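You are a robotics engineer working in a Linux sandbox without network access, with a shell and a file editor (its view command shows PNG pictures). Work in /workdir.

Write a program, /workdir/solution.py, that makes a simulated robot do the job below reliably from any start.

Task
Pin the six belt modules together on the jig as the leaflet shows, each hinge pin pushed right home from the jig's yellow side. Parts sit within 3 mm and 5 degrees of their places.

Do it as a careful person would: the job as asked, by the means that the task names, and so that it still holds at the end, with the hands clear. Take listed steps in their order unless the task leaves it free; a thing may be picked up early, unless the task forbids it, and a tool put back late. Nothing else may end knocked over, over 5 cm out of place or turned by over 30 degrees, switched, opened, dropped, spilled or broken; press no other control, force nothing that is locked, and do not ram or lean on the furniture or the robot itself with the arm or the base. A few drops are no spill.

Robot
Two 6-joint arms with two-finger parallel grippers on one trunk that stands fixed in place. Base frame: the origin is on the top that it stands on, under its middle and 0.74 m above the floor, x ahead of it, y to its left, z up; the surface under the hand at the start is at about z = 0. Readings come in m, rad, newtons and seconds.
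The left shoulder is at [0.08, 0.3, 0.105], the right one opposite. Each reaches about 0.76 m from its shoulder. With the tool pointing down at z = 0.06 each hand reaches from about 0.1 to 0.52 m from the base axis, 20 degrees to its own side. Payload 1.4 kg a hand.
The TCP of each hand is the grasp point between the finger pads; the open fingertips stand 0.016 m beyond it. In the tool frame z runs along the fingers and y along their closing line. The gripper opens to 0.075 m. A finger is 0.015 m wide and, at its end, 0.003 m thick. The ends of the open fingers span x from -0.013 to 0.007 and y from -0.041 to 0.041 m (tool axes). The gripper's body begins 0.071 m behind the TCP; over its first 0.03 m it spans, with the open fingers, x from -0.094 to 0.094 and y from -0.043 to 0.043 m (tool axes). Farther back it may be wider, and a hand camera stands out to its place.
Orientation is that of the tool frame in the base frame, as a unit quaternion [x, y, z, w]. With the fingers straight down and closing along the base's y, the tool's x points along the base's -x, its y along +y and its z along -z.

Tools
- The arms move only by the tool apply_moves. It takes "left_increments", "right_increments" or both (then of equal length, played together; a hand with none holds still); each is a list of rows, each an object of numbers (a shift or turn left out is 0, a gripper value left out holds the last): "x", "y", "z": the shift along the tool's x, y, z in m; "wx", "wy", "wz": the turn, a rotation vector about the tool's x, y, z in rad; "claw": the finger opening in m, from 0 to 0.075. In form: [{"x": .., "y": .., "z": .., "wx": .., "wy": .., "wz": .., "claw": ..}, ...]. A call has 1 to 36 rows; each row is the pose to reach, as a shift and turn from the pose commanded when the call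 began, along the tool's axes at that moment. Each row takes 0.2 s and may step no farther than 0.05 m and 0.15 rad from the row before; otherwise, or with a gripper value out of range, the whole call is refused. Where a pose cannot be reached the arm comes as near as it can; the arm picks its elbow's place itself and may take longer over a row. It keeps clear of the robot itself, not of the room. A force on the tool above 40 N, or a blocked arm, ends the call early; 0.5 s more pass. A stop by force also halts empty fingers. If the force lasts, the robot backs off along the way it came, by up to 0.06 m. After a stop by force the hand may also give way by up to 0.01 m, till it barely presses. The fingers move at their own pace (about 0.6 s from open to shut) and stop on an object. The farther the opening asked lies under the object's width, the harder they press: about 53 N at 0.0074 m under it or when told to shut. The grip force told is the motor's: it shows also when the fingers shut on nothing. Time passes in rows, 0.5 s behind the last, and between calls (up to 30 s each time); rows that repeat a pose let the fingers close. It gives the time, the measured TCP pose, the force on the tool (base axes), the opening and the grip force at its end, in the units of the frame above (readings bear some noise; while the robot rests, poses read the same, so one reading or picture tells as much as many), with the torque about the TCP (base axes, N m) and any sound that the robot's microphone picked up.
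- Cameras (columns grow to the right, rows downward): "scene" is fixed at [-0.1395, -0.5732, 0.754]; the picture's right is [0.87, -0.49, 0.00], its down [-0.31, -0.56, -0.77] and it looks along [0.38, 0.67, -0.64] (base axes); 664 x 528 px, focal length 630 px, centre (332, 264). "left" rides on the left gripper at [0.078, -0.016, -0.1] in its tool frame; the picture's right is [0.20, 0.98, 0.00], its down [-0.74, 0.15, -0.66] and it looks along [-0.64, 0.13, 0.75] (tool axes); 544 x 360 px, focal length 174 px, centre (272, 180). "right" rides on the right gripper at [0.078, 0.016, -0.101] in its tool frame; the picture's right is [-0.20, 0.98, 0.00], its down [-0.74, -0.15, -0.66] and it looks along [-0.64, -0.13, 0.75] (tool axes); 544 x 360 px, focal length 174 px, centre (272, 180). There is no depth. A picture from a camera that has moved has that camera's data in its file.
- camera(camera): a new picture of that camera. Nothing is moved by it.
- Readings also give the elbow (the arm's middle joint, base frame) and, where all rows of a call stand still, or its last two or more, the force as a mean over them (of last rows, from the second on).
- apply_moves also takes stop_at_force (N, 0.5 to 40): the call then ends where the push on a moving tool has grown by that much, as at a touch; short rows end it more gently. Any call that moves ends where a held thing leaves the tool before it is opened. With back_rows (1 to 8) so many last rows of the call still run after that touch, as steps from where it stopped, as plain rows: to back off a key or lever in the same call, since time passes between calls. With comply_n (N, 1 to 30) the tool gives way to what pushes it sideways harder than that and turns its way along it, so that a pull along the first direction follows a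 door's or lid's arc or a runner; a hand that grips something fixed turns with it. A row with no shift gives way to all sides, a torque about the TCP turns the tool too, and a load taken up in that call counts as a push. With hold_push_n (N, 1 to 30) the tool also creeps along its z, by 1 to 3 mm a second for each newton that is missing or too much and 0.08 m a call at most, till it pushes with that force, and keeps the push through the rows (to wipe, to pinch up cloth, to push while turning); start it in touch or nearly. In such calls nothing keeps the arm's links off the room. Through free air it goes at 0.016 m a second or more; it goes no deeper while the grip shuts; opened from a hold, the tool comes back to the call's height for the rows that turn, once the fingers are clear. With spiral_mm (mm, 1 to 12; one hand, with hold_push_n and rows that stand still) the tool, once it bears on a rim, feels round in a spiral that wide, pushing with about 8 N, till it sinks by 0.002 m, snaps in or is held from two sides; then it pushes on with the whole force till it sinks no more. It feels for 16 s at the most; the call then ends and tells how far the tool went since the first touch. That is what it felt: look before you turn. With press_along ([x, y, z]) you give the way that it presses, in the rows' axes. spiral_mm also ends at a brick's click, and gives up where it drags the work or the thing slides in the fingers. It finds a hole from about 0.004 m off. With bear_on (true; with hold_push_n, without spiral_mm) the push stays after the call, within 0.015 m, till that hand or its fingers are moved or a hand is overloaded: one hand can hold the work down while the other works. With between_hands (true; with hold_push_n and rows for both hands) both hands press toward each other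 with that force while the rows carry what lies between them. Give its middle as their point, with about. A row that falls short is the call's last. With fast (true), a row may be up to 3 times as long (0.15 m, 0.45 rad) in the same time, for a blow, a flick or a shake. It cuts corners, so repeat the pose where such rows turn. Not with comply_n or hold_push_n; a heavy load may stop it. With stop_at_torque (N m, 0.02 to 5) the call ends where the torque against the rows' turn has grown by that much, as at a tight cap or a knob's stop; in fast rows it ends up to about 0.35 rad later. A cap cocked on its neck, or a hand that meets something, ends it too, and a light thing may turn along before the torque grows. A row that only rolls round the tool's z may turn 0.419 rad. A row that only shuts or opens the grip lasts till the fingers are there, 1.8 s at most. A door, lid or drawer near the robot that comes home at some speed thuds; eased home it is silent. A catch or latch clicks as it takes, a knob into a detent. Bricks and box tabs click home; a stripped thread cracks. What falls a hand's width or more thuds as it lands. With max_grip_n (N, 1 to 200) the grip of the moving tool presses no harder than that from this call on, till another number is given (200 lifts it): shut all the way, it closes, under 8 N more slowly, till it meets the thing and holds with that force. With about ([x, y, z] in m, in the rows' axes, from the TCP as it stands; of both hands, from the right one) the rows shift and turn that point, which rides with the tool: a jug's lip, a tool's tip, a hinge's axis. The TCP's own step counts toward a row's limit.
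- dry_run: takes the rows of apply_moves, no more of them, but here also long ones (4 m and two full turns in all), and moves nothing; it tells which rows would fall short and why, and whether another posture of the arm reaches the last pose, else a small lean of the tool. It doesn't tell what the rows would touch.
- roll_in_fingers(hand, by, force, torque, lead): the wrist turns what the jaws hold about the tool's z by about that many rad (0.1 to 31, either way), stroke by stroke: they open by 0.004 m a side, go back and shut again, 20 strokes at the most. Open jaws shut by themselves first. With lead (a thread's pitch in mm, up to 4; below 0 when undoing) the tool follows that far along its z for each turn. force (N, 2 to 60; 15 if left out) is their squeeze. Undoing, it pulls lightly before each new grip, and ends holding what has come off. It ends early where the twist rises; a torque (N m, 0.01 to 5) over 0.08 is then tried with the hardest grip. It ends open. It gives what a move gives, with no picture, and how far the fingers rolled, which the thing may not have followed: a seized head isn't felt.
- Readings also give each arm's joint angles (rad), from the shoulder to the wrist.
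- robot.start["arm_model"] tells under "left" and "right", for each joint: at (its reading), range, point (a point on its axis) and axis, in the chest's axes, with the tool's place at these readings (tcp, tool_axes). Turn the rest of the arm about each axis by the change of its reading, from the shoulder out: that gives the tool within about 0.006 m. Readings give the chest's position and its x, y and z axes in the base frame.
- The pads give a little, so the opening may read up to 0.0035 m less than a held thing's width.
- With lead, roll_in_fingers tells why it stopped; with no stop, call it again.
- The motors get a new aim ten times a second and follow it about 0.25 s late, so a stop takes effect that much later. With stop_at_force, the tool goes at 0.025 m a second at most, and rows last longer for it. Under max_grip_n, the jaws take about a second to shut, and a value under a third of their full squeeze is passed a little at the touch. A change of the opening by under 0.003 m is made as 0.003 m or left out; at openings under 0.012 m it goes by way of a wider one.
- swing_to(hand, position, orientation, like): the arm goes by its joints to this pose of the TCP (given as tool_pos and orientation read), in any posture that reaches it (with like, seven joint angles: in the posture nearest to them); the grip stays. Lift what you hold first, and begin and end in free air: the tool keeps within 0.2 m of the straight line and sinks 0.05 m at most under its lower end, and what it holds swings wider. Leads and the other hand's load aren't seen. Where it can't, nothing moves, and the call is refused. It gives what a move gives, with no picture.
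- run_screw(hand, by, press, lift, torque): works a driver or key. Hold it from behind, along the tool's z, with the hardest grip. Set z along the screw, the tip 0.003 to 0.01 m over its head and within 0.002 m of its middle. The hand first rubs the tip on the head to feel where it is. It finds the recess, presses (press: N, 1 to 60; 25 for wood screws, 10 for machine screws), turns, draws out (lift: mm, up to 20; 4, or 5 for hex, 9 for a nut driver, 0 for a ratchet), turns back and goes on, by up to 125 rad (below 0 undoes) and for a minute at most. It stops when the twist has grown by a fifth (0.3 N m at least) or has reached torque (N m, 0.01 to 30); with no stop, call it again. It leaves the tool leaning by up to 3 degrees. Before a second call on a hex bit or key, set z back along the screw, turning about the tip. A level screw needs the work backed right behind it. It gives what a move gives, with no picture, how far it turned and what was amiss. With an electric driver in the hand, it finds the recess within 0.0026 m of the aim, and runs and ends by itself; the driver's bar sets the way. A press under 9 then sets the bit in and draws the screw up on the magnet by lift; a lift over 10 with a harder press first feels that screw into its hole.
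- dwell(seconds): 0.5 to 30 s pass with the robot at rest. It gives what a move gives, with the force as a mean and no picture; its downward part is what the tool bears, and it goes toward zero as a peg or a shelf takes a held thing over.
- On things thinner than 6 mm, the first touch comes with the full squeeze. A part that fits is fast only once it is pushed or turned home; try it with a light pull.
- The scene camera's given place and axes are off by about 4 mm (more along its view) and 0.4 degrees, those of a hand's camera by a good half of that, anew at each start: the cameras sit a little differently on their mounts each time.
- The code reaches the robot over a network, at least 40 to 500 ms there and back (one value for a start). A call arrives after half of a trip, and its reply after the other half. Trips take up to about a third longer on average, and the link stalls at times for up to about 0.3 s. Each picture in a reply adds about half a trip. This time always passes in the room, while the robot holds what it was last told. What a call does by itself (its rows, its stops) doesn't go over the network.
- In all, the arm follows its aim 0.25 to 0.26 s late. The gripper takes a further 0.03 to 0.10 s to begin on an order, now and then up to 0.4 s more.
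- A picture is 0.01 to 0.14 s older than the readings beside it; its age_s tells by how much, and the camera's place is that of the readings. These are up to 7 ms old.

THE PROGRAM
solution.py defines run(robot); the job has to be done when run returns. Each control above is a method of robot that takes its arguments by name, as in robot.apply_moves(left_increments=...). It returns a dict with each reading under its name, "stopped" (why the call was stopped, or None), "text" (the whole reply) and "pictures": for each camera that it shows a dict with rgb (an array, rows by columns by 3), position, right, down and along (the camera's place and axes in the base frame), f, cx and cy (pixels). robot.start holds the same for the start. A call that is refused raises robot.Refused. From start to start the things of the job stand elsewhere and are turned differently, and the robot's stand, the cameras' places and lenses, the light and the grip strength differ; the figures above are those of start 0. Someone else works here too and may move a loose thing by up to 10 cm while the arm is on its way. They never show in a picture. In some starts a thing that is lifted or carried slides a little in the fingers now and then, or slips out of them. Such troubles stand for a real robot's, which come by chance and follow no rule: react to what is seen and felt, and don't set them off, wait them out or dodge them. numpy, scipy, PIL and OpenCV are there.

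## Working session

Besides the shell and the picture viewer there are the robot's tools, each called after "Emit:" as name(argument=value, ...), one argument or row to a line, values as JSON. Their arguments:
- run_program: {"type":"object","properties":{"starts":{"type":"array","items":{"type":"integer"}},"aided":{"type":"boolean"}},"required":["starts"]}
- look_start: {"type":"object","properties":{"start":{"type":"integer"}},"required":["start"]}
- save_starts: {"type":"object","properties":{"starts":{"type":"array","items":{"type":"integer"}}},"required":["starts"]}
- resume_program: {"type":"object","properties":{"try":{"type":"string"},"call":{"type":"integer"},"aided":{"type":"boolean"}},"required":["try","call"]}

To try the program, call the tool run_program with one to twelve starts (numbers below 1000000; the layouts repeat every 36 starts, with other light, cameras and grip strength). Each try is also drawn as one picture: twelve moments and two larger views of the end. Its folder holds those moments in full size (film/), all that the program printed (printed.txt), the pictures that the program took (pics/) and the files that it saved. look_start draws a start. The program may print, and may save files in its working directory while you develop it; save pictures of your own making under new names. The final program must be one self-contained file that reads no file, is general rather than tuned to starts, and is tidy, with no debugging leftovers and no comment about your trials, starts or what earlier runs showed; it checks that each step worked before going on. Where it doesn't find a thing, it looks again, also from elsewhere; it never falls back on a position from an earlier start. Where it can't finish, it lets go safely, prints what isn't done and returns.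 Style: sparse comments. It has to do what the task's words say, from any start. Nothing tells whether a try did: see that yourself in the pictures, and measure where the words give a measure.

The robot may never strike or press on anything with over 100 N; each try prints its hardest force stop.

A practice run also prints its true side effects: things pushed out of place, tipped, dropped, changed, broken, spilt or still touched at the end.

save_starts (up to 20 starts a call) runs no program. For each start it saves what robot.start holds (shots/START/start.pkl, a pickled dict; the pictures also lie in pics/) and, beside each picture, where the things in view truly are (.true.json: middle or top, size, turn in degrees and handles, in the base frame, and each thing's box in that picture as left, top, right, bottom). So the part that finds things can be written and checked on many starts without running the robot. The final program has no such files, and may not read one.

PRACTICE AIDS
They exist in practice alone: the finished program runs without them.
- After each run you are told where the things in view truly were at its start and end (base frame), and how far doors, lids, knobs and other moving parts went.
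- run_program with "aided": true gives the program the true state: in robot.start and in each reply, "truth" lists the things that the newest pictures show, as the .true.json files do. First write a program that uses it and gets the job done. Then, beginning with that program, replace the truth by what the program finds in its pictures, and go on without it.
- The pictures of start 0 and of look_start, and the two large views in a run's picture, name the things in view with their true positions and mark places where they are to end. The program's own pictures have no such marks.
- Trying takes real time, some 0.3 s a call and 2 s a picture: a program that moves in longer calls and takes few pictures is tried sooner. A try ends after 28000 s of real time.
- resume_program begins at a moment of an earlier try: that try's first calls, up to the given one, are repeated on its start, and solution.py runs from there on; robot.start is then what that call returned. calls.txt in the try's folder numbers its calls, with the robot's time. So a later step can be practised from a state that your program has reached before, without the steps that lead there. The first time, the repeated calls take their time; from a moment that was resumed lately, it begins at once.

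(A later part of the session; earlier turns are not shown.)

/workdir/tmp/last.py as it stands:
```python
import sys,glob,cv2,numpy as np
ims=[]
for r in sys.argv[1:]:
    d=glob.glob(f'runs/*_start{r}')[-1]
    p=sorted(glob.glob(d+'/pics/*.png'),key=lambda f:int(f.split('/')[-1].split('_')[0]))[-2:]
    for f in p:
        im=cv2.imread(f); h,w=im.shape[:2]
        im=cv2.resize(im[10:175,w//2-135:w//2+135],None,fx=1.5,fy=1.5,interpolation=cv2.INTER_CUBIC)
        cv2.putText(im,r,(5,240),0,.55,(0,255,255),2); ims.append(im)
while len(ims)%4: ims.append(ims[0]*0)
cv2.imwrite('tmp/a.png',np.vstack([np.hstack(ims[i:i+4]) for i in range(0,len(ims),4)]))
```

Emit:
run_program(
  starts=[1083,1084,1085,1086,1087,1088,1089,1090,1091,1092,1093,1094],
)

```text
start 1083: the program ran to its end; ended at 1100 s after 480 calls; force stops 0; side effects: none; picture: runs/058_start1083/film.png
truly, at the start (base frame, m): belt module middle [0.115, -0.134, 0.008], turned -116.0 degrees; flight module middle [0.253, 0.104, 0.022], turned -89.0 degrees; belt module middle [0.304, -0.12, 0.008], turned -137.0 degrees; belt module middle [0.273, -0.01, 0.008], turned -171.0 degrees; flight module middle [0.135, 0.163, 0.022], turned 179.0 degrees; belt module middle [0.368, 0.107, 0.008], turned 17.0 degrees; hinge pin middle [0.217, -0.403, 0.021], turned -90.0 degrees; hinge pin middle [0.217, -0.448, 0.021], turned -90.0 degrees; hinge pin middle [0.217, -0.489, 0.021], turned -90.0 degrees; hinge pin middle [0.217, -0.534, 0.021], turned -90.0 degrees; hinge pin middle [0.217, -0.575, 0.021], turned -90.0 degrees; leaflet middle [0.503, -0.192, 0.133], turned -86.0 degrees
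truly, at the end (base frame, m): belt module middle [0.205, -0.295, 0.044], turned 90.0 degrees; flight module middle [0.205, -0.143, 0.058], turned -90.0 degrees; belt module middle [0.205, -0.105, 0.044], turned -88.0 degrees; belt module middle [0.205, -0.181, 0.044], turned -90.0 degrees; flight module middle [0.205, -0.257, 0.058], turned -90.0 degrees; belt module middle [0.205, -0.219, 0.044], turned 89.0 degrees; hinge pin middle [0.2, -0.124, 0.044], turned -89.0 degrees; hinge pin middle [0.2, -0.162, 0.044], turned -90.0 degrees; hinge pin middle [0.2, -0.2, 0.044], turned -90.0 degrees; hinge pin middle [0.199, -0.238, 0.044], turned -90.0 degrees; hinge pin middle [0.2, -0.276, 0.044], turned -90.0 degrees
Setback while module 6 is not on the jig: something is not where it was.
The belt is pinned.

start 1084: the program ran to its end; ended at 877 s after 416 calls; force stops 0; side effects: none; picture: runs/058_start1084/film.png
truly, at the start (base frame, m): belt module middle [0.151, 0.151, 0.008], turned 70.0 degrees; flight module middle [0.436, 0.298, 0.022], turned -91.0 degrees; belt module middle [0.335, 0.213, 0.008], turned -162.0 degrees; belt module middle [0.309, 0.341, 0.008], turned -114.0 degrees; flight module middle [0.195, 0.513, 0.022], turned -148.0 degrees; hinge pin middle [0.267, -0.153, 0.021], turned -90.0 degrees; hinge pin middle [0.267, -0.198, 0.021], turned -90.0 degrees; hinge pin middle [0.267, -0.239, 0.021], turned -90.0 degrees; hinge pin middle [0.267, -0.325, 0.021], turned -90.0 degrees; leaflet middle [0.54, 0.011, 0.133], turned -107.0 degrees
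truly, at the end (base frame, m): belt module middle [0.255, -0.045, 0.044], turned 90.0 degrees; flight module middle [0.255, -0.007, 0.058], turned 90.0 degrees; belt module middle [0.255, 0.031, 0.044], turned 92.0 degrees; belt module middle [0.255, 0.145, 0.044], turned 91.0 degrees; flight module middle [0.255, 0.107, 0.058], turned 91.0 degrees; belt module middle [0.255, 0.069, 0.044], turned -89.0 degrees; hinge pin middle [0.25, 0.126, 0.044], turned -89.0 degrees; hinge pin middle [0.25, 0.088, 0.044], turned -89.0 degrees; hinge pin middle [0.25, 0.05, 0.044], turned -88.0 degrees; hinge pin middle [0.249, -0.026, 0.044], turned -90.0 degrees; hinge pin middle [0.25, 0.012, 0.044], turned -89.0 degrees
Setback while module 2 is not on the jig: something is not where it was.
The belt is pinned.

start 1085: the program ran to its end; ended at 964 s after 437 calls; force stops 0; side effects: none; picture: runs/058_start1085/film.png
truly, at the start (base frame, m): belt module middle [0.157, -0.003, 0.008], turned -57.0 degrees; flight module middle [0.363, 0.103, 0.022], turned 163.0 degrees; belt module middle [0.351, 0.009, 0.008], turned -85.0 degrees; belt module middle [0.268, 0.119, 0.008], turned -71.0 degrees; flight module middle [0.096, 0.097, 0.022], turned 31.0 degrees; belt module middle [0.33, 0.24, 0.008], turned 123.0 degrees; hinge pin middle [0.267, -0.353, 0.021], turned -90.0 degrees; hinge pin middle [0.267, -0.398, 0.021], turned -90.0 degrees; hinge pin middle [0.267, -0.439, 0.021], turned -90.0 degrees; hinge pin middle [0.267, -0.484, 0.021], turned -90.0 degrees; hinge pin middle [0.267, -0.525, 0.021], turned -90.0 degrees
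truly, at the end (base frame, m): belt module middle [0.255, -0.131, 0.044], turned -90.0 degrees; flight module middle [0.255, -0.093, 0.058], turned 90.0 degrees; belt module middle [0.255, -0.055, 0.044], turned -88.0 degrees; belt module middle [0.255, -0.169, 0.044], turned -90.0 degrees; flight module middle [0.255, -0.207, 0.058], turned 90.0 degrees; belt module middle [0.255, -0.245, 0.044], turned -90.0 degrees; hinge pin middle [0.25, -0.074, 0.044], turned -89.0 degrees; hinge pin middle [0.25, -0.112, 0.044], turned -90.0 degrees; hinge pin middle [0.25, -0.226, 0.044], turned -90.0 degrees
The belt is pinned.

start 1086: the program ran to its end; ended at 820 s after 413 calls; force stops 0; side effects: none; picture: runs/058_start1086/film.png
truly, at the start (base frame, m): belt module middle [0.227, 0.017, 0.008], turned 54.0 degrees; flight module middle [0.331, 0.104, 0.022], turned 158.0 degrees; belt module middle [0.379, -0.014, 0.008], turned -84.0 degrees; belt module middle [0.12, 0.142, 0.008], turned -174.0 degrees; flight module middle [0.33, 0.248, 0.022], turned 170.0 degrees; belt module middle [0.471, 0.193, 0.008], turned -107.0 degrees; hinge pin middle [0.267, -0.403, 0.021], turned -90.0 degrees; hinge pin middle [0.267, -0.448, 0.021], turned -90.0 degrees; hinge pin middle [0.267, -0.489, 0.021], turned -90.0 degrees; hinge pin middle [0.267, -0.534, 0.021], turned -90.0 degrees; hinge pin middle [0.267, -0.575, 0.021], turned -90.0 degrees; leaflet middle [0.495, -0.312, 0.133], turned -91.0 degrees
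truly, at the end (base frame, m): belt module middle [0.255, -0.105, 0.044], turned 92.0 degrees; flight module middle [0.255, -0.143, 0.058], turned 90.0 degrees; belt module middle [0.255, -0.181, 0.044], turned -90.0 degrees; belt module middle [0.255, -0.295, 0.044], turned 90.0 degrees; flight module middle [0.255, -0.257, 0.058], turned -90.0 degrees; belt module middle [0.255, -0.219, 0.044], turned 90.0 degrees; hinge pin middle [0.25, -0.124, 0.044], turned -89.0 degrees; hinge pin middle [0.25, -0.276, 0.044], turned -90.0 degrees; hinge pin middle [0.25, -0.238, 0.044], turned -90.0 degrees; hinge pin middle [0.249, -0.2, 0.044], turned -90.0 degrees; hinge pin middle [0.25, -0.162, 0.044], turned -90.0 degrees
Setback while module 2 is not on the jig: something is not where it was.
The belt is pinned.

start 1087: the program ran to its end; ended at 805 s after 415 calls; force stops 0; side effects: none; picture: runs/058_start1087/film.png
truly, at the start (base frame, m): belt module middle [0.101, 0.101, 0.008], turned 50.0 degrees; flight module middle [0.466, 0.219, 0.022], turned 2.0 degrees; belt module middle [0.331, 0.172, 0.008], turned -23.0 degrees; belt module middle [0.186, 0.183, 0.008], turned 84.0 degrees; flight module middle [0.194, 0.434, 0.022], turned -99.0 degrees; belt module middle [0.303, 0.326, 0.008], turned 125.0 degrees; hinge pin middle [0.267, -0.253, 0.021], turned -90.0 degrees; hinge pin middle [0.267, -0.298, 0.021], turned -90.0 degrees; hinge pin middle [0.267, -0.339, 0.021], turned -90.0 degrees; hinge pin middle [0.267, -0.384, 0.021], turned -90.0 degrees; hinge pin middle [0.267, -0.425, 0.021], turned -90.0 degrees; leaflet middle [0.489, -0.102, 0.133], turned -94.0 degrees
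truly, at the end (base frame, m): belt module middle [0.255, -0.069, 0.044], turned 90.0 degrees; flight module middle [0.255, -0.107, 0.058], turned -90.0 degrees; belt module middle [0.255, -0.031, 0.044], turned -89.0 degrees; belt module middle [0.255, -0.145, 0.044], turned 90.0 degrees; flight module middle [0.255, 0.007, 0.058], turned 92.0 degrees; belt module middle [0.255, 0.045, 0.044], turned -89.0 degrees; hinge pin middle [0.25, -0.05, 0.044], turned -89.0 degrees; hinge pin middle [0.25, -0.012, 0.044], turned -88.0 degrees; hinge pin middle [0.25, 0.026, 0.044], turned -89.0 degrees; hinge pin middle [0.25, -0.088, 0.044], turned -90.0 degrees; hinge pin middle [0.25, -0.126, 0.044], turned -90.0 degrees
The belt is pinned.

start 1088: the program ran to its end; ended at 860 s after 439 calls; force stops 0; side effects: none; picture: runs/058_start1088/film.png
truly, at the start (base frame, m): belt module middle [0.157, -0.035, 0.008], turned -146.0 degrees; flight module middle [0.461, 0.028, 0.022], turned 113.0 degrees; belt module middle [0.336, 0.014, 0.008], turned 75.0 degrees; belt module middle [0.25, 0.011, 0.008], turned -84.0 degrees; flight module middle [0.325, 0.249, 0.022], turned -176.0 degrees; belt module middle [0.463, 0.128, 0.008], turned 163.0 degrees; hinge pin middle [0.267, -0.403, 0.021], turned -90.0 degrees; hinge pin middle [0.267, -0.448, 0.021], turned -90.0 degrees; hinge pin middle [0.267, -0.489, 0.021], turned -90.0 degrees; hinge pin middle [0.267, -0.534, 0.021], turned -90.0 degrees; hinge pin middle [0.267, -0.575, 0.021], turned -90.0 degrees
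truly, at the end (base frame, m): belt module middle [0.255, -0.181, 0.044], turned 90.0 degrees; flight module middle [0.255, -0.257, 0.058], turned 90.0 degrees; belt module middle [0.255, -0.219, 0.044], turned -90.0 degrees; belt module middle [0.255, -0.105, 0.044], turned -88.0 degrees; flight module middle [0.255, -0.143, 0.058], turned 91.0 degrees; belt module middle [0.255, -0.295, 0.044], turned -90.0 degrees; hinge pin middle [0.25, -0.124, 0.044], turned -88.0 degrees; hinge pin middle [0.25, -0.276, 0.044], turned -90.0 degrees; hinge pin middle [0.25, -0.238, 0.044], turned -90.0 degrees; hinge pin middle [0.25, -0.2, 0.044], turned -90.0 degrees; hinge pin middle [0.25, -0.162, 0.044], turned -89.0 degrees
The belt is pinned.

start 1089: the program ran to its end; ended at 1021 s after 467 calls; force stops 0; side effects: none; picture: runs/058_start1089/film.png
truly, at the start (base frame, m): belt module middle [0.144, 0.409, 0.008], turned -43.0 degrees; flight module middle [0.294, 0.498, 0.022], turned -90.0 degrees; belt module middle [0.357, 0.336, 0.008], turned 82.0 degrees; belt module middle [0.121, 0.557, 0.008], turned -126.0 degrees; flight module middle [0.185, 0.658, 0.022], turned -136.0 degrees; belt module middle [0.355, 0.592, 0.008], turned -96.0 degrees; hinge pin middle [0.267, 0.047, 0.021], turned -90.0 degrees; hinge pin middle [0.267, 0.002, 0.021], turned -90.0 degrees; hinge pin middle [0.267, -0.039, 0.021], turned -90.0 degrees; hinge pin middle [0.267, -0.084, 0.021], turned -90.0 degrees; hinge pin middle [0.267, -0.125, 0.021], turned -90.0 degrees
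truly, at the end (base frame, m): belt module middle [0.255, 0.155, 0.044], turned -89.0 degrees; flight module middle [0.255, 0.307, 0.058], turned 91.0 degrees; belt module middle [0.255, 0.345, 0.044], turned 92.0 degrees; belt module middle [0.255, 0.269, 0.044], turned 91.0 degrees; flight module middle [0.255, 0.193, 0.058], turned 92.0 degrees; belt module middle [0.255, 0.231, 0.044], turned 91.0 degrees; hinge pin middle [0.25, 0.288, 0.044], turned -89.0 degrees; hinge pin middle [0.25, 0.326, 0.044], turned -89.0 degrees; hinge pin middle [0.249, 0.25, 0.044], turned -89.0 degrees; hinge pin middle [0.25, 0.212, 0.044], turned -88.0 degrees; hinge pin middle [0.25, 0.174, 0.044], turned -88.0 degrees
Setback while pin 2 is not home: a part is not in the fingers as it was.
The belt is pinned.

start 1090: the program ran to its end; ended at 846 s after 418 calls; force stops 0; side effects: none; picture: runs/058_start1090/film.png
truly, at the start (base frame, m): belt module middle [0.163, 0.14, 0.008], turned -76.0 degrees; flight module middle [0.381, 0.394, 0.022], turned -94.0 degrees; belt module middle [0.226, 0.313, 0.008], turned -104.0 degrees; belt module middle [0.223, 0.396, 0.008], turned 79.0 degrees; flight module middle [0.092, 0.494, 0.022], turned 160.0 degrees; belt module middle [0.476, 0.381, 0.008], turned -142.0 degrees; hinge pin middle [0.267, -0.153, 0.021], turned -90.0 degrees; hinge pin middle [0.267, -0.198, 0.021], turned -90.0 degrees; hinge pin middle [0.267, -0.239, 0.021], turned -90.0 degrees; hinge pin middle [0.267, -0.284, 0.021], turned -90.0 degrees; hinge pin middle [0.267, -0.325, 0.021], turned -90.0 degrees; leaflet middle [0.53, 0.001, 0.133], turned -95.0 degrees
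truly, at the end (base frame, m): belt module middle [0.255, -0.045, 0.044], turned -90.0 degrees; flight module middle [0.255, 0.107, 0.058], turned 91.0 degrees; belt module middle [0.255, 0.145, 0.044], turned 91.0 degrees; belt module middle [0.255, 0.069, 0.044], turned -89.0 degrees; flight module middle [0.255, -0.007, 0.058], turned -89.0 degrees; belt module middle [0.255, 0.031, 0.044], turned 92.0 degrees; hinge pin middle [0.25, 0.126, 0.044], turned -89.0 degrees; hinge pin middle [0.249, 0.088, 0.044], turned -89.0 degrees; hinge pin middle [0.25, 0.05, 0.044], turned -88.0 degrees; hinge pin middle [0.25, -0.026, 0.044], turned -89.0 degrees; hinge pin middle [0.25, 0.012, 0.044], turned -89.0 degrees
The belt is pinned.

start 1091: the program ran to its end; ended at 388 s after 137 calls; force stops 0; side effects: none; picture: runs/058_start1091/film.png
truly, at the start (base frame, m): belt module middle [0.033, -0.113, 0.008], turned -111.0 degrees; flight module middle [0.282, 0.097, 0.022], turned 160.0 degrees; belt module middle [0.252, -0.011, 0.008], turned 165.0 degrees; belt module middle [0.144, 0.008, 0.008], turned -81.0 degrees; flight module middle [0.131, 0.203, 0.022], turned -59.0 degrees; belt module middle [0.439, 0.175, 0.008], turned 118.0 degrees; hinge pin middle [0.167, -0.403, 0.021], turned -90.0 degrees; hinge pin middle [0.167, -0.448, 0.021], turned -90.0 degrees; hinge pin middle [0.167, -0.489, 0.021], turned -90.0 degrees; hinge pin middle [0.167, -0.534, 0.021], turned -90.0 degrees; hinge pin middle [0.167, -0.575, 0.021], turned -90.0 degrees
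truly, at the end (base frame, m): belt module middle [0.033, -0.113, 0.008], turned -111.0 degrees; flight module middle [0.155, -0.143, 0.058], turned 90.0 degrees; belt module middle [0.155, -0.181, 0.044], turned 90.0 degrees; belt module middle [0.155, -0.105, 0.044], turned -90.0 degrees; flight module middle [0.131, 0.203, 0.022], turned -59.0 degrees; belt module middle [0.155, -0.219, 0.044], turned 90.0 degrees; hinge pin middle [0.167, -0.403, 0.021], turned -90.0 degrees; hinge pin middle [0.167, -0.448, 0.021], turned -90.0 degrees; hinge pin middle [0.167, -0.489, 0.021], turned -90.0 degrees; hinge pin middle [0.167, -0.534, 0.021], turned -90.0 degrees; hinge pin middle [0.167, -0.575, 0.021], turned -90.0 degrees
Setback while module 5 is not on the jig: no hand can bring a part to its place.
Setback while module 5 is not on the jig: no hand can bring a part to its place.
Setback while module 6 is not on the jig: no hand can bring a part to its place.
Setback while module 6 is not on the jig: no hand can bring a part to its place.
Not done: module 5 is not on the jig; module 6 is not on the jig; pin 5 is not home; pin 4 is not home; pin 3 is not home; pin 2 is not home; pin 1 is not home

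start 1092: the program ran to its end; ended at 867 s after 427 calls; force stops 0; side effects: none; picture: runs/058_start1092/film.png
truly, at the start (base frame, m): belt module middle [0.196, 0.025, 0.008], turned 4.0 degrees; flight module middle [0.382, 0.098, 0.022], turned 2.0 degrees; belt module middle [0.381, 0.014, 0.008], turned -58.0 degrees; belt module middle [0.124, 0.126, 0.008], turned -170.0 degrees; flight module middle [0.153, 0.22, 0.022], turned -18.0 degrees; belt module middle [0.316, 0.236, 0.008], turned -136.0 degrees; hinge pin middle [0.267, -0.403, 0.021], turned -90.0 degrees; hinge pin middle [0.267, -0.448, 0.021], turned -90.0 degrees; hinge pin middle [0.267, -0.489, 0.021], turned -90.0 degrees; hinge pin middle [0.267, -0.534, 0.021], turned -90.0 degrees; hinge pin middle [0.267, -0.575, 0.021], turned -90.0 degrees
truly, at the end (base frame, m): belt module middle [0.255, -0.105, 0.044], turned 92.0 degrees; flight module middle [0.255, -0.143, 0.058], turned -90.0 degrees; belt module middle [0.255, -0.181, 0.044], turned -90.0 degrees; belt module middle [0.255, -0.219, 0.044], turned 90.0 degrees; flight module middle [0.255, -0.257, 0.058], turned -90.0 degrees; belt module middle [0.255, -0.295, 0.044], turned 90.0 degrees; hinge pin middle [0.25, -0.124, 0.044], turned -89.0 degrees; hinge pin middle [0.25, -0.276, 0.044], turned -90.0 degrees; hinge pin middle [0.25, -0.238, 0.044], turned -90.0 degrees; hinge pin middle [0.25, -0.2, 0.044], turned -90.0 degrees; hinge pin middle [0.25, -0.162, 0.044], turned -90.0 degrees
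The belt is pinned.

start 1093: the program ran to its end; ended at 849 s after 447 calls; force stops 0; side effects: none; picture: runs/058_start1093/film.png
truly, at the start (base frame, m): belt module middle [0.21, 0.149, 0.008], turned 53.0 degrees; flight module middle [0.304, 0.207, 0.022], turned 25.0 degrees; belt module middle [0.333, 0.11, 0.008], turned 117.0 degrees; belt module middle [0.164, 0.304, 0.008], turned 149.0 degrees; flight module middle [0.273, 0.398, 0.022], turned 51.0 degrees; belt module middle [0.376, 0.368, 0.008], turned -30.0 degrees; hinge pin middle [0.267, -0.253, 0.021], turned -90.0 degrees; hinge pin middle [0.267, -0.298, 0.021], turned -90.0 degrees; hinge pin middle [0.267, -0.339, 0.021], turned -90.0 degrees; hinge pin middle [0.267, -0.384, 0.021], turned -90.0 degrees; hinge pin middle [0.267, -0.425, 0.021], turned -90.0 degrees; leaflet middle [0.518, -0.022, 0.133], turned -86.0 degrees
truly, at the end (base frame, m): belt module middle [0.255, 0.045, 0.044], turned 91.0 degrees; flight module middle [0.255, -0.107, 0.058], turned -90.0 degrees; belt module middle [0.255, -0.031, 0.044], turned 90.0 degrees; belt module middle [0.255, -0.145, 0.044], turned -90.0 degrees; flight module middle [0.255, 0.007, 0.058], turned -88.0 degrees; belt module middle [0.255, -0.069, 0.044], turned -90.0 degrees; hinge pin middle [0.25, -0.088, 0.044], turned -90.0 degrees; hinge pin middle [0.25, -0.012, 0.044], turned -88.0 degrees; hinge pin middle [0.25, 0.026, 0.044], turned -88.0 degrees; hinge pin middle [0.249, -0.05, 0.044], turned -90.0 degrees; hinge pin middle [0.25, -0.126, 0.044], turned -90.0 degrees
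The belt is pinned.

start 1094: the program ran to its end; ended at 965 s after 308 calls; force stops 0; side effects: none; picture: runs/058_start1094/film.png
truly, at the start (base frame, m): belt module middle [-0.009, 0.414, 0.008], turned -54.0 degrees; flight module middle [0.329, 0.511, 0.022], turned 165.0 degrees; belt module middle [0.247, 0.398, 0.008], turned -37.0 degrees; belt module middle [0.191, 0.596, 0.008], turned -12.0 degrees; flight module middle [0.049, 0.609, 0.022], turned 58.0 degrees; belt module middle [0.411, 0.631, 0.008], turned -84.0 degrees; hinge pin middle [0.167, 0.047, 0.021], turned -90.0 degrees; hinge pin middle [0.167, 0.002, 0.021], turned -90.0 degrees; hinge pin middle [0.167, -0.039, 0.021], turned -90.0 degrees; hinge pin middle [0.167, -0.084, 0.021], turned -90.0 degrees; hinge pin middle [0.167, -0.125, 0.021], turned -90.0 degrees; leaflet middle [0.447, 0.218, 0.133], turned -83.0 degrees
truly, at the end (base frame, m): belt module middle [0.155, 0.155, 0.044], turned 90.0 degrees; flight module middle [0.155, 0.193, 0.058], turned -91.0 degrees; belt module middle [0.155, 0.269, 0.044], turned 90.0 degrees; belt module middle [0.155, 0.345, 0.044], turned 88.0 degrees; flight module middle [0.155, 0.307, 0.058], turned 89.0 degrees; belt module middle [0.155, 0.231, 0.044], turned 90.0 degrees; hinge pin middle [0.291, -0.053, 0.005], turned 45.0 degrees; hinge pin middle [0.167, 0.002, 0.021], turned -90.0 degrees; hinge pin middle [0.167, -0.039, 0.021], turned -90.0 degrees; hinge pin middle [0.167, -0.084, 0.021], turned -90.0 degrees; hinge pin middle [0.167, -0.125, 0.021], turned -90.0 degrees
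Setback while pin 2 is not home: no hand can bring a part to its place.
Setback while pin 2 is not home: no hand can bring a part to its place.
Setback while pin 1 is not home: no hand can bring a part to its place.
Setback while pin 1 is not home: no hand can bring a part to its place.
Setback while pin 3 is not home: no hand can bring a part to its place.
Setback while pin 3 is not home: no hand can bring a part to its place.
Setback while pin 4 is not home: no hand can bring a part to its place.
Setback while pin 4 is not home: no hand can bring a part to its place.
Setback while pin 5 is not home: the right arm fell short: out of reach.
Setback while pin 5 is not home: the right arm fell short: out of reach.
Setback while pin 5 is not home: the right arm fell short: out of reach.
Setback while pin 5 is not home: the right arm fell short: out of reach.
Setback while pin 5 is not home: the right arm fell short: out of reach.
Setback while pin 5 is not home: the right arm fell short: out of reach.
Setback while pin 5 is not home: the right arm fell short: out of reach.
Setback while pin 5 is not home: the right arm fell short: out of reach.
Setback while pin 5 is not home: the right arm fell short: out of reach.
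Setback while pin 5 is not home: the right arm fell short: out of reach.
Not done: pin 2 is not home; pin 1 is not home; pin 3 is not home; pin 4 is not home; pin 5 is not home
```

```bash
cd /workdir && python tmp/last.py 1085 1083
```

```text
(no output)
```

View /workdir/tmp/a.png

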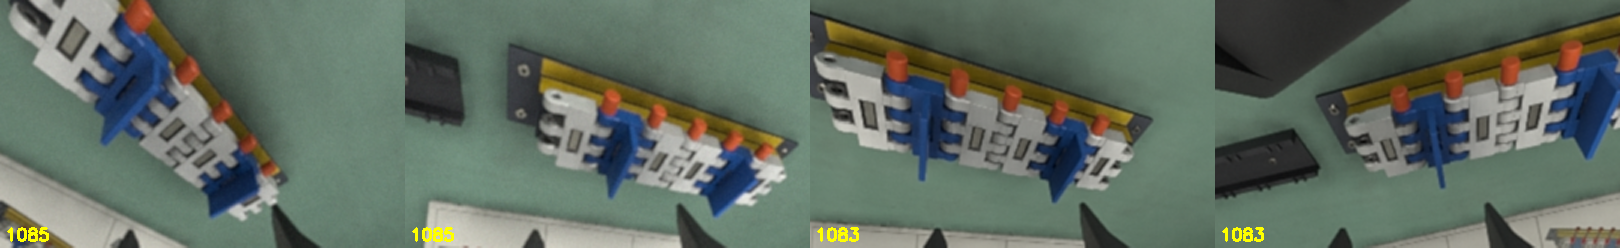

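View /workdir/runs/058_start1094/film.png

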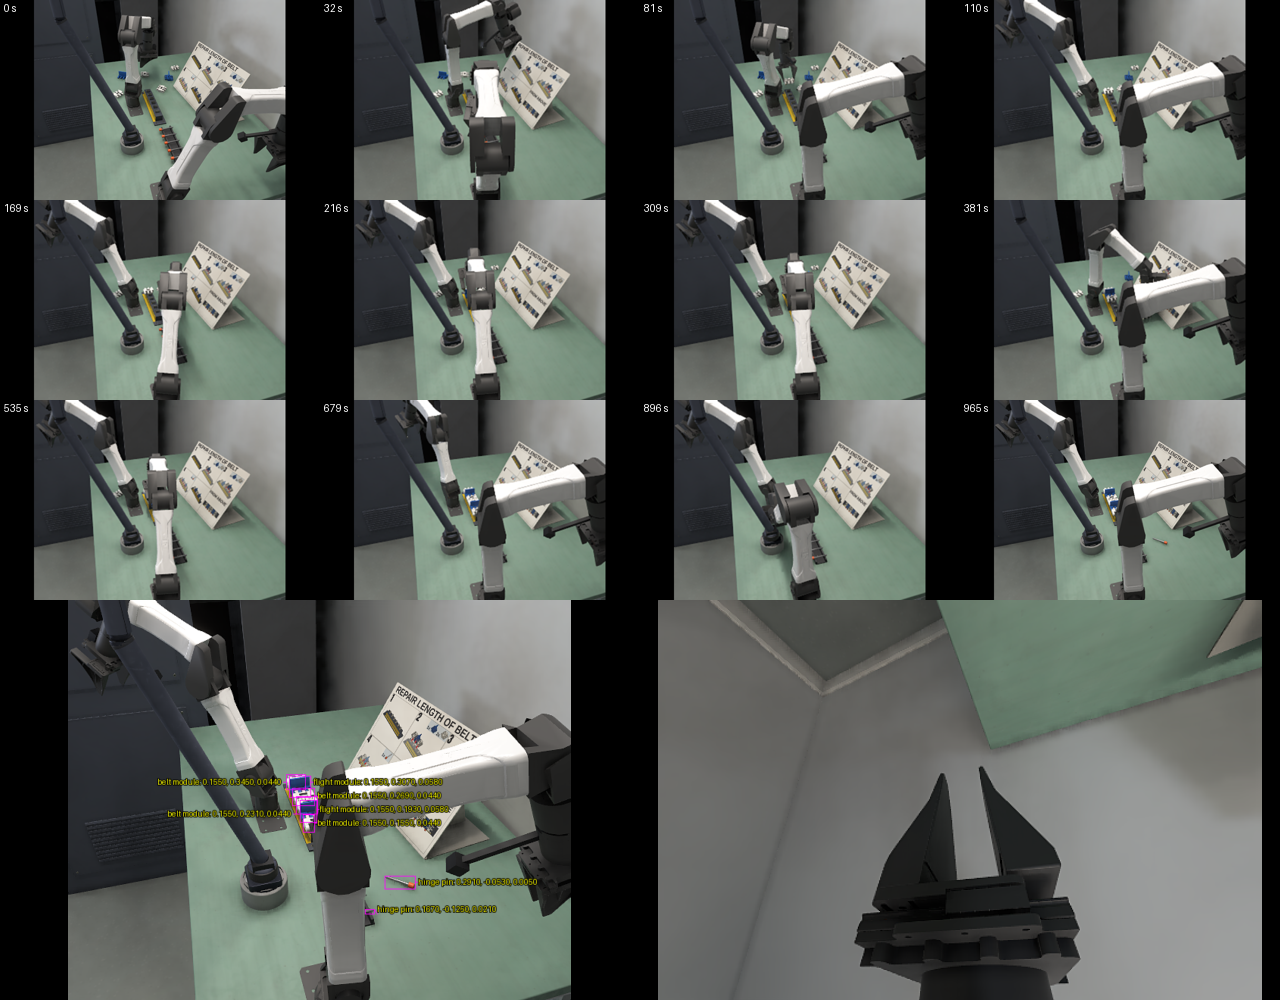

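Emit:
run_program(
  starts=[1095,1096,1097,1098,1099,1100,1101,1102,1103,1104,1105,1106],
)

```text
start 1095: the program ran to its end; ended at 773 s after 400 calls; force stops 0; side effects: none; picture: runs/059_start1095/film.png
truly, at the start (base frame, m): belt module middle [0.112, 0.134, 0.008], turned -109.0 degrees; flight module middle [0.456, 0.354, 0.022], turned 35.0 degrees; belt module middle [0.352, 0.309, 0.008], turned 153.0 degrees; belt module middle [0.253, 0.29, 0.008], turned -104.0 degrees; flight module middle [0.22, 0.403, 0.022], turned 178.0 degrees; belt module middle [0.361, 0.473, 0.008], turned 65.0 degrees; hinge pin middle [0.267, -0.153, 0.021], turned -90.0 degrees; hinge pin middle [0.267, -0.198, 0.021], turned -90.0 degrees; hinge pin middle [0.267, -0.239, 0.021], turned -90.0 degrees; hinge pin middle [0.267, -0.284, 0.021], turned -90.0 degrees; hinge pin middle [0.267, -0.325, 0.021], turned -90.0 degrees; leaflet middle [0.468, -0.011, 0.133], turned -76.0 degrees
truly, at the end (base frame, m): belt module middle [0.255, -0.045, 0.044], turned -90.0 degrees; flight module middle [0.255, -0.007, 0.058], turned -89.0 degrees; belt module middle [0.255, 0.069, 0.044], turned 91.0 degrees; belt module middle [0.255, 0.145, 0.044], turned -89.0 degrees; flight module middle [0.255, 0.107, 0.058], turned 91.0 degrees; belt module middle [0.255, 0.031, 0.044], turned -88.0 degrees; hinge pin middle [0.25, 0.126, 0.044], turned -89.0 degrees; hinge pin middle [0.25, 0.088, 0.044], turned -89.0 degrees; hinge pin middle [0.25, 0.05, 0.044], turned -88.0 degrees; hinge pin middle [0.25, -0.026, 0.044], turned -89.0 degrees; hinge pin middle [0.25, 0.012, 0.044], turned -89.0 degrees
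The belt is pinned.

start 1096: the program ran to its end; ended at 850 s after 426 calls; force stops 0; side effects: none; picture: runs/059_start1096/film.png
truly, at the start (base frame, m): belt module middle [0.117, 0.088, 0.008], turned 2.0 degrees; flight module middle [0.362, 0.18, 0.022], turned 81.0 degrees; belt module middle [0.318, 0.069, 0.008], turned -39.0 degrees; belt module middle [0.229, 0.121, 0.008], turned -111.0 degrees; flight module middle [0.249, 0.246, 0.022], turned 97.0 degrees; belt module middle [0.401, 0.331, 0.008], turned 152.0 degrees; hinge pin middle [0.267, -0.353, 0.021], turned -90.0 degrees; hinge pin middle [0.267, -0.398, 0.021], turned -90.0 degrees; hinge pin middle [0.267, -0.439, 0.021], turned -90.0 degrees; hinge pin middle [0.267, -0.484, 0.021], turned -90.0 degrees; hinge pin middle [0.267, -0.525, 0.021], turned -90.0 degrees; leaflet middle [0.542, -0.104, 0.133], turned -75.0 degrees
truly, at the end (base frame, m): belt module middle [0.255, -0.055, 0.044], turned 92.0 degrees; flight module middle [0.255, -0.093, 0.058], turned -89.0 degrees; belt module middle [0.255, -0.169, 0.044], turned -90.0 degrees; belt module middle [0.255, -0.131, 0.044], turned -90.0 degrees; flight module middle [0.255, -0.207, 0.058], turned 90.0 degrees; belt module middle [0.255, -0.245, 0.044], turned -90.0 degrees; hinge pin middle [0.25, -0.074, 0.044], turned -89.0 degrees; hinge pin middle [0.25, -0.112, 0.044], turned -89.0 degrees; hinge pin middle [0.25, -0.188, 0.044], turned -90.0 degrees; hinge pin middle [0.25, -0.15, 0.044], turned -90.0 degrees
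The belt is pinned.

start 1097: the program ran to its end; ended at 897 s after 434 calls; force stops 0; side effects: none; picture: runs/059_start1097/film.png
truly, at the start (base frame, m): belt module middle [0.183, 0.461, 0.008], turned -4.0 degrees; flight module middle [0.557, 0.561, 0.022], turned -47.0 degrees; belt module middle [0.377, 0.527, 0.008], turned -173.0 degrees; belt module middle [0.257, 0.491, 0.008], turned -88.0 degrees; flight module middle [0.126, 0.67, 0.022], turned -137.0 degrees; belt module middle [0.461, 0.626, 0.008], turned -119.0 degrees; hinge pin middle [0.267, 0.047, 0.021], turned -90.0 degrees; hinge pin middle [0.267, 0.002, 0.021], turned -90.0 degrees; hinge pin middle [0.267, -0.039, 0.021], turned -90.0 degrees; hinge pin middle [0.267, -0.084, 0.021], turned -90.0 degrees; hinge pin middle [0.267, -0.125, 0.021], turned -90.0 degrees; leaflet middle [0.455, 0.215, 0.133], turned -78.0 degrees
truly, at the end (base frame, m): belt module middle [0.255, 0.269, 0.044], turned -89.0 degrees; flight module middle [0.255, 0.193, 0.058], turned 92.0 degrees; belt module middle [0.255, 0.231, 0.044], turned 91.0 degrees; belt module middle [0.255, 0.345, 0.044], turned -88.0 degrees; flight module middle [0.255, 0.307, 0.058], turned 91.0 degrees; belt module middle [0.255, 0.155, 0.044], turned 90.0 degrees; hinge pin middle [0.25, 0.25, 0.044], turned -89.0 degrees; hinge pin middle [0.25, 0.212, 0.044], turned -88.0 degrees; hinge pin middle [0.25, 0.174, 0.044], turned -89.0 degrees
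The belt is pinned.

start 1098: the program ran to its end; ended at 1030 s after 447 calls; force stops 0; side effects: none; picture: runs/059_start1098/film.png
truly, at the start (base frame, m): belt module middle [0.16, 0.155, 0.008], turned -53.0 degrees; flight module middle [0.484, 0.277, 0.022], turned 152.0 degrees; belt module middle [0.303, 0.263, 0.008], turned -94.0 degrees; belt module middle [0.174, 0.373, 0.008], turned -2.0 degrees; flight module middle [0.334, 0.343, 0.022], turned -159.0 degrees; belt module middle [0.421, 0.411, 0.008], turned 9.0 degrees; hinge pin middle [0.267, -0.198, 0.021], turned -90.0 degrees; hinge pin middle [0.267, -0.239, 0.021], turned -90.0 degrees; hinge pin middle [0.267, -0.284, 0.021], turned -90.0 degrees; hinge pin middle [0.267, -0.325, 0.021], turned -90.0 degrees; leaflet middle [0.479, -0.009, 0.133], turned -83.0 degrees
truly, at the end (base frame, m): belt module middle [0.255, 0.031, 0.044], turned -88.0 degrees; flight module middle [0.255, -0.007, 0.058], turned 90.0 degrees; belt module middle [0.255, 0.145, 0.044], turned 91.0 degrees; belt module middle [0.255, -0.045, 0.044], turned -89.0 degrees; flight module middle [0.255, 0.107, 0.058], turned 92.0 degrees; belt module middle [0.255, 0.069, 0.044], turned -88.0 degrees; hinge pin middle [0.249, 0.126, 0.044], turned -89.0 degrees; hinge pin middle [0.25, 0.088, 0.044], turned -88.0 degrees; hinge pin middle [0.25, 0.05, 0.044], turned -88.0 degrees; hinge pin middle [0.25, -0.026, 0.044], turned -90.0 degrees; hinge pin middle [0.25, 0.012, 0.044], turned -89.0 degrees
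Setback while pin 4 is not home: a part is not in the fingers as it was.
The belt is pinned.

start 1099: the program ran to its end; ended at 1246 s after 479 calls; force stops 0; side effects: none; picture: runs/059_start1099/film.png
truly, at the start (base frame, m): belt module middle [0.216, -0.009, 0.008], turned 138.0 degrees; flight module middle [0.109, -0.021, 0.022], turned 142.0 degrees; belt module middle [0.331, -0.056, 0.008], turned -5.0 degrees; belt module middle [0.048, 0.111, 0.008], turned 170.0 degrees; flight module middle [0.317, 0.085, 0.022], turned 26.0 degrees; belt module middle [0.31, 0.239, 0.008], turned -18.0 degrees; hinge pin middle [0.217, -0.453, 0.021], turned -90.0 degrees; hinge pin middle [0.217, -0.498, 0.021], turned -90.0 degrees; hinge pin middle [0.217, -0.539, 0.021], turned -90.0 degrees; hinge pin middle [0.217, -0.584, 0.021], turned -90.0 degrees; hinge pin middle [0.217, -0.625, 0.021], turned -90.0 degrees; leaflet middle [0.501, -0.299, 0.133], turned -95.0 degrees
truly, at the end (base frame, m): belt module middle [0.205, -0.155, 0.044], turned 92.0 degrees; flight module middle [0.205, -0.307, 0.058], turned 90.0 degrees; belt module middle [0.205, -0.231, 0.044], turned 90.0 degrees; belt module middle [0.205, -0.269, 0.044], turned 90.0 degrees; flight module middle [0.205, -0.193, 0.058], turned 90.0 degrees; belt module middle [0.205, -0.345, 0.044], turned 90.0 degrees; hinge pin middle [0.2, -0.25, 0.044], turned -90.0 degrees; hinge pin middle [0.2, -0.212, 0.044], turned -90.0 degrees; hinge pin middle [0.2, -0.174, 0.044], turned -89.0 degrees; hinge pin middle [0.2, -0.288, 0.044], turned -90.0 degrees; hinge pin middle [0.2, -0.326, 0.044], turned -92.0 degrees
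The belt is pinned.

start 1100: the program ran to its end; ended at 979 s after 441 calls; force stops 0; side effects: none; picture: runs/059_start1100/film.png
truly, at the start (base frame, m): belt module middle [0.126, -0.003, 0.008], turned 141.0 degrees; flight module middle [0.467, 0.2, 0.022], turned 55.0 degrees; belt module middle [0.367, 0.16, 0.008], turned 80.0 degrees; belt module middle [0.088, 0.111, 0.008], turned 114.0 degrees; flight module middle [0.195, 0.362, 0.022], turned -64.0 degrees; belt module middle [0.345, 0.284, 0.008], turned 172.0 degrees; hinge pin middle [0.267, -0.253, 0.021], turned -90.0 degrees; hinge pin middle [0.267, -0.298, 0.021], turned -90.0 degrees; hinge pin middle [0.267, -0.339, 0.021], turned -90.0 degrees; hinge pin middle [0.267, -0.384, 0.021], turned -90.0 degrees; hinge pin middle [0.267, -0.425, 0.021], turned -90.0 degrees; leaflet middle [0.553, -0.087, 0.133], turned -102.0 degrees
truly, at the end (base frame, m): belt module middle [0.255, -0.069, 0.044], turned -90.0 degrees; flight module middle [0.255, 0.007, 0.058], turned 92.0 degrees; belt module middle [0.255, 0.045, 0.044], turned 91.0 degrees; belt module middle [0.255, -0.145, 0.044], turned 91.0 degrees; flight module middle [0.255, -0.107, 0.058], turned 90.0 degrees; belt module middle [0.255, -0.031, 0.044], turned 91.0 degrees; hinge pin middle [0.25, -0.088, 0.044], turned -90.0 degrees; hinge pin middle [0.25, -0.012, 0.044], turned -88.0 degrees; hinge pin middle [0.25, 0.026, 0.044], turned -88.0 degrees; hinge pin middle [0.25, -0.126, 0.044], turned -90.0 degrees; hinge pin middle [0.249, -0.05, 0.044], turned -89.0 degrees
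Setback while pin 5 is not home: a part is not in the fingers as it was.
The belt is pinned.

start 1101: the program ran to its end; ended at 807 s after 428 calls; force stops 0; side effects: none; picture: runs/059_start1101/film.png
truly, at the start (base frame, m): belt module middle [0.175, -0.022, 0.008], turned 158.0 degrees; flight module middle [0.328, 0.028, 0.022], turned -164.0 degrees; belt module middle [0.34, -0.076, 0.008], turned 114.0 degrees; belt module middle [0.297, 0.121, 0.008], turned -73.0 degrees; flight module middle [0.317, 0.223, 0.022], turned -24.0 degrees; belt module middle [0.42, 0.169, 0.008], turned 3.0 degrees; hinge pin middle [0.267, -0.403, 0.021], turned -90.0 degrees; hinge pin middle [0.267, -0.448, 0.021], turned -90.0 degrees; hinge pin middle [0.267, -0.489, 0.021], turned -90.0 degrees; hinge pin middle [0.267, -0.534, 0.021], turned -90.0 degrees; hinge pin middle [0.267, -0.575, 0.021], turned -90.0 degrees
truly, at the end (base frame, m): belt module middle [0.255, -0.105, 0.044], turned 92.0 degrees; flight module middle [0.255, -0.143, 0.058], turned -89.0 degrees; belt module middle [0.255, -0.181, 0.044], turned -90.0 degrees; belt module middle [0.255, -0.219, 0.044], turned -90.0 degrees; flight module middle [0.255, -0.257, 0.058], turned -90.0 degrees; belt module middle [0.255, -0.295, 0.044], turned -90.0 degrees; hinge pin middle [0.25, -0.276, 0.044], turned -90.0 degrees; hinge pin middle [0.25, -0.162, 0.044], turned -89.0 degrees; hinge pin middle [0.25, -0.124, 0.044], turned -88.0 degrees
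The belt is pinned.

start 1102: the program ran to its end; ended at 819 s after 399 calls; force stops 0; side effects: none; picture: runs/059_start1102/film.png
truly, at the start (base frame, m): belt module middle [0.186, 0.456, 0.008], turned 155.0 degrees; flight module middle [0.445, 0.523, 0.022], turned -137.0 degrees; belt module middle [0.299, 0.476, 0.008], turned 78.0 degrees; belt module middle [0.251, 0.586, 0.008], turned -23.0 degrees; flight module middle [0.085, 0.747, 0.022], turned -170.0 degrees; belt module middle [0.251, 0.701, 0.008], turned 134.0 degrees; hinge pin middle [0.267, 0.047, 0.021], turned -90.0 degrees; hinge pin middle [0.267, 0.002, 0.021], turned -90.0 degrees; hinge pin middle [0.267, -0.039, 0.021], turned -90.0 degrees; hinge pin middle [0.267, -0.084, 0.021], turned -90.0 degrees; hinge pin middle [0.267, -0.125, 0.021], turned -90.0 degrees
truly, at the end (base frame, m): belt module middle [0.255, 0.231, 0.044], turned 91.0 degrees; flight module middle [0.255, 0.193, 0.058], turned 92.0 degrees; belt module middle [0.255, 0.345, 0.044], turned 92.0 degrees; belt module middle [0.255, 0.269, 0.044], turned 91.0 degrees; flight module middle [0.255, 0.307, 0.058], turned -89.0 degrees; belt module middle [0.255, 0.155, 0.044], turned 90.0 degrees; hinge pin middle [0.249, 0.288, 0.044], turned -89.0 degrees; hinge pin middle [0.25, 0.326, 0.044], turned -89.0 degrees; hinge pin middle [0.249, 0.25, 0.044], turned -89.0 degrees; hinge pin middle [0.25, 0.212, 0.044], turned -88.0 degrees; hinge pin middle [0.25, 0.174, 0.044], turned -89.0 degrees
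The belt is pinned.

start 1103: the program ran to its end; ended at 946 s after 471 calls; force stops 0; side effects: none; picture: runs/059_start1103/film.png
truly, at the start (base frame, m): belt module middle [0.123, 0.159, 0.008], turned -54.0 degrees; flight module middle [0.396, 0.167, 0.022], turned -92.0 degrees; belt module middle [0.356, 0.074, 0.008], turned -56.0 degrees; belt module middle [0.229, 0.229, 0.008], turned 109.0 degrees; flight module middle [0.242, 0.357, 0.022], turned 66.0 degrees; belt module middle [0.343, 0.328, 0.008], turned -6.0 degrees; hinge pin middle [0.267, -0.253, 0.021], turned -90.0 degrees; hinge pin middle [0.267, -0.298, 0.021], turned -90.0 degrees; hinge pin middle [0.267, -0.339, 0.021], turned -90.0 degrees; hinge pin middle [0.267, -0.384, 0.021], turned -90.0 degrees; hinge pin middle [0.267, -0.425, 0.021], turned -90.0 degrees; leaflet middle [0.536, -0.101, 0.133], turned -89.0 degrees
truly, at the end (base frame, m): belt module middle [0.255, -0.145, 0.044], turned -89.0 degrees; flight module middle [0.255, -0.107, 0.058], turned -90.0 degrees; belt module middle [0.255, -0.069, 0.044], turned 90.0 degrees; belt module middle [0.255, 0.045, 0.044], turned 91.0 degrees; flight module middle [0.255, 0.007, 0.058], turned -88.0 degrees; belt module middle [0.255, -0.031, 0.044], turned -90.0 degrees; hinge pin middle [0.249, -0.088, 0.044], turned -90.0 degrees; hinge pin middle [0.25, -0.012, 0.044], turned -88.0 degrees; hinge pin middle [0.25, 0.026, 0.044], turned -88.0 degrees; hinge pin middle [0.25, -0.126, 0.044], turned -90.0 degrees
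Setback while module 6 is not on the jig: a module does not sit on its peg.
Setback while module 4 is not on the jig: a part is not in the fingers as it was.
Setback while pin 5 is not home: the right arm fell short: stopped in row 9 (right hand): the held thing left the tool; the commanded pose is now the measured one.
The belt is pinned.

start 1104: the program ran to its end; ended at 923 s after 442 calls; force stops 0; side effects: none; picture: runs/059_start1104/film.png
truly, at the start (base frame, m): belt module middle [0.103, 0.134, 0.008], turned 154.0 degrees; flight module middle [0.404, 0.268, 0.022], turned 153.0 degrees; belt module middle [0.436, 0.176, 0.008], turned 96.0 degrees; belt module middle [0.163, 0.248, 0.008], turned -32.0 degrees; flight module middle [0.275, 0.31, 0.022], turned -40.0 degrees; belt module middle [0.37, 0.43, 0.008], turned -167.0 degrees; hinge pin middle [0.267, -0.253, 0.021], turned -90.0 degrees; hinge pin middle [0.267, -0.298, 0.021], turned -90.0 degrees; hinge pin middle [0.267, -0.339, 0.021], turned -90.0 degrees; hinge pin middle [0.267, -0.384, 0.021], turned -90.0 degrees; hinge pin middle [0.267, -0.425, 0.021], turned -90.0 degrees; leaflet middle [0.454, -0.135, 0.133], turned -81.0 degrees
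truly, at the end (base frame, m): belt module middle [0.255, -0.069, 0.044], turned 90.0 degrees; flight module middle [0.255, -0.107, 0.058], turned 91.0 degrees; belt module middle [0.255, -0.031, 0.044], turned 90.0 degrees; belt module middle [0.255, -0.145, 0.044], turned -90.0 degrees; flight module middle [0.255, 0.007, 0.058], turned -88.0 degrees; belt module middle [0.255, 0.045, 0.044], turned 92.0 degrees; hinge pin middle [0.25, -0.088, 0.044], turned -90.0 degrees; hinge pin middle [0.25, -0.012, 0.044], turned -88.0 degrees; hinge pin middle [0.249, 0.026, 0.044], turned -88.0 degrees; hinge pin middle [0.25, -0.05, 0.044], turned -90.0 degrees; hinge pin middle [0.25, -0.126, 0.044], turned -90.0 degrees
The belt is pinned.

start 1105: the program ran to its end; ended at 874 s after 431 calls; force stops 0; side effects: none; picture: runs/059_start1105/film.png
truly, at the start (base frame, m): belt module middle [0.266, 0.311, 0.008], turned 130.0 degrees; flight module middle [0.382, 0.349, 0.022], turned -33.0 degrees; belt module middle [0.415, 0.242, 0.008], turned -150.0 degrees; belt module middle [0.127, 0.38, 0.008], turned 13.0 degrees; flight module middle [0.226, 0.545, 0.022], turned -148.0 degrees; belt module middle [0.337, 0.465, 0.008], turned -24.0 degrees; hinge pin middle [0.267, -0.153, 0.021], turned -90.0 degrees; hinge pin middle [0.267, -0.198, 0.021], turned -90.0 degrees; hinge pin middle [0.267, -0.239, 0.021], turned -90.0 degrees; hinge pin middle [0.267, -0.284, 0.021], turned -90.0 degrees; hinge pin middle [0.267, -0.325, 0.021], turned -90.0 degrees; leaflet middle [0.436, -0.065, 0.133], turned -95.0 degrees
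truly, at the end (base frame, m): belt module middle [0.255, 0.145, 0.044], turned 91.0 degrees; flight module middle [0.255, 0.107, 0.058], turned -89.0 degrees; belt module middle [0.255, 0.069, 0.044], turned 91.0 degrees; belt module middle [0.255, -0.045, 0.044], turned 90.0 degrees; flight module middle [0.255, -0.007, 0.058], turned 91.0 degrees; belt module middle [0.255, 0.031, 0.044], turned -88.0 degrees; hinge pin middle [0.25, 0.126, 0.044], turned -89.0 degrees; hinge pin middle [0.25, 0.088, 0.044], turned -89.0 degrees; hinge pin middle [0.25, 0.05, 0.044], turned -88.0 degrees; hinge pin middle [0.25, -0.026, 0.044], turned -89.0 degrees; hinge pin middle [0.25, 0.012, 0.044], turned -89.0 degrees
The belt is pinned.

start 1106: the program ran to its end; ended at 1168 s after 470 calls; force stops 0; side effects: none; picture: runs/059_start1106/film.png
truly, at the start (base frame, m): belt module middle [0.108, -0.003, 0.008], turned -45.0 degrees; belt module middle [0.294, -0.066, 0.008], turned -69.0 degrees; belt module middle [0.1, 0.124, 0.008], turned -100.0 degrees; flight module middle [0.216, 0.293, 0.022], turned -78.0 degrees; belt module middle [0.39, 0.17, 0.008], turned -66.0 degrees; hinge pin middle [0.217, -0.403, 0.021], turned -90.0 degrees; hinge pin middle [0.217, -0.448, 0.021], turned -90.0 degrees; hinge pin middle [0.217, -0.489, 0.021], turned -90.0 degrees; hinge pin middle [0.217, -0.534, 0.021], turned -90.0 degrees; hinge pin middle [0.217, -0.575, 0.021], turned -90.0 degrees; leaflet middle [0.49, -0.246, 0.133], turned -80.0 degrees
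truly, at the end (base frame, m): belt module middle [0.205, -0.295, 0.044], turned -90.0 degrees; flight module middle [0.205, -0.143, 0.058], turned -89.0 degrees; belt module middle [0.205, -0.105, 0.044], turned -88.0 degrees; belt module middle [0.205, -0.181, 0.044], turned -89.0 degrees; flight module middle [0.205, -0.257, 0.058], turned -90.0 degrees; belt module middle [0.205, -0.219, 0.044], turned -89.0 degrees; hinge pin middle [0.2, -0.124, 0.044], turned -89.0 degrees; hinge pin middle [0.2, -0.162, 0.044], turned -89.0 degrees; hinge pin middle [0.2, -0.2, 0.044], turned -89.0 degrees; hinge pin middle [0.199, -0.276, 0.044], turned -90.0 degrees; hinge pin middle [0.2, -0.238, 0.044], turned -90.0 degrees
Setback while module 3 is not on the jig: something is not where it was.
The belt is pinned.
```

```bash
cd /workdir && python tmp/last.py 1096 1097 1101 1103 && for d in runs/05[4589]_start1*; do cmp -s $d/solution.py solution.py || echo "differs $d"; done; grep -n "open(\|imread\|imwrite\|pickle\|truth\|np.load\|np.save" solution.py; grep -n "#" solution.py | grep -v -- '---' | wc -l; for d in runs/05[4589]_start1*; do grep -H Setback $d/printed.txt | grep -v "start1091\|start1094"; done | sed 's/runs\///; s/\/printed.txt//'
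```

```text
29
054_start1057:Setback while pin 3 is not home: a pin does not find its hole.
054_start1063:Setback while pin 3 is not home: the right arm fell short: stopped in row 23 (right hand): the held thing left the tool; the commanded pose is now the measured one.
054_start1066:Setback while module 1 is not on the jig: something is not where it was.
054_start1070:Setback while module 1 is not on the jig: something is not where it was.
055_start1078:Setback while pin 5 is not home: a part is not in the fingers as it was.
055_start1078:Setback while pin 1 is not home: the right arm fell short: stopped in row 4 (right hand): the held thing left the tool; the commanded pose is now the measured one.
055_start1080:Setback while pin 1 is not home: a pin does not go home.
055_start1081:Setback while module 1 is not on the jig: something is not where it was.
058_start1083:Setback while module 6 is not on the jig: something is not where it was.
058_start1084:Setback while module 2 is not on the jig: something is not where it was.
058_start1086:Setback while module 2 is not on the jig: something is not where it was.
058_start1089:Setback while pin 2 is not home: a part is not in the fingers as it was.
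059_start1098:Setback while pin 4 is not home: a part is not in the fingers as it was.
059_start1100:Setback while pin 5 is not home: a part is not in the fingers as it was.
059_start1103:Setback while module 6 is not on the jig: a module does not sit on its peg.
059_start1103:Setback while module 4 is not on the jig: a part is not in the fingers as it was.
059_start1103:Setback while pin 5 is not home: the right arm fell short: stopped in row 9 (right hand): the held thing left the tool; the commanded pose is now the measured one.
059_start1106:Setback while module 3 is not on the jig: something is not where it was.
```

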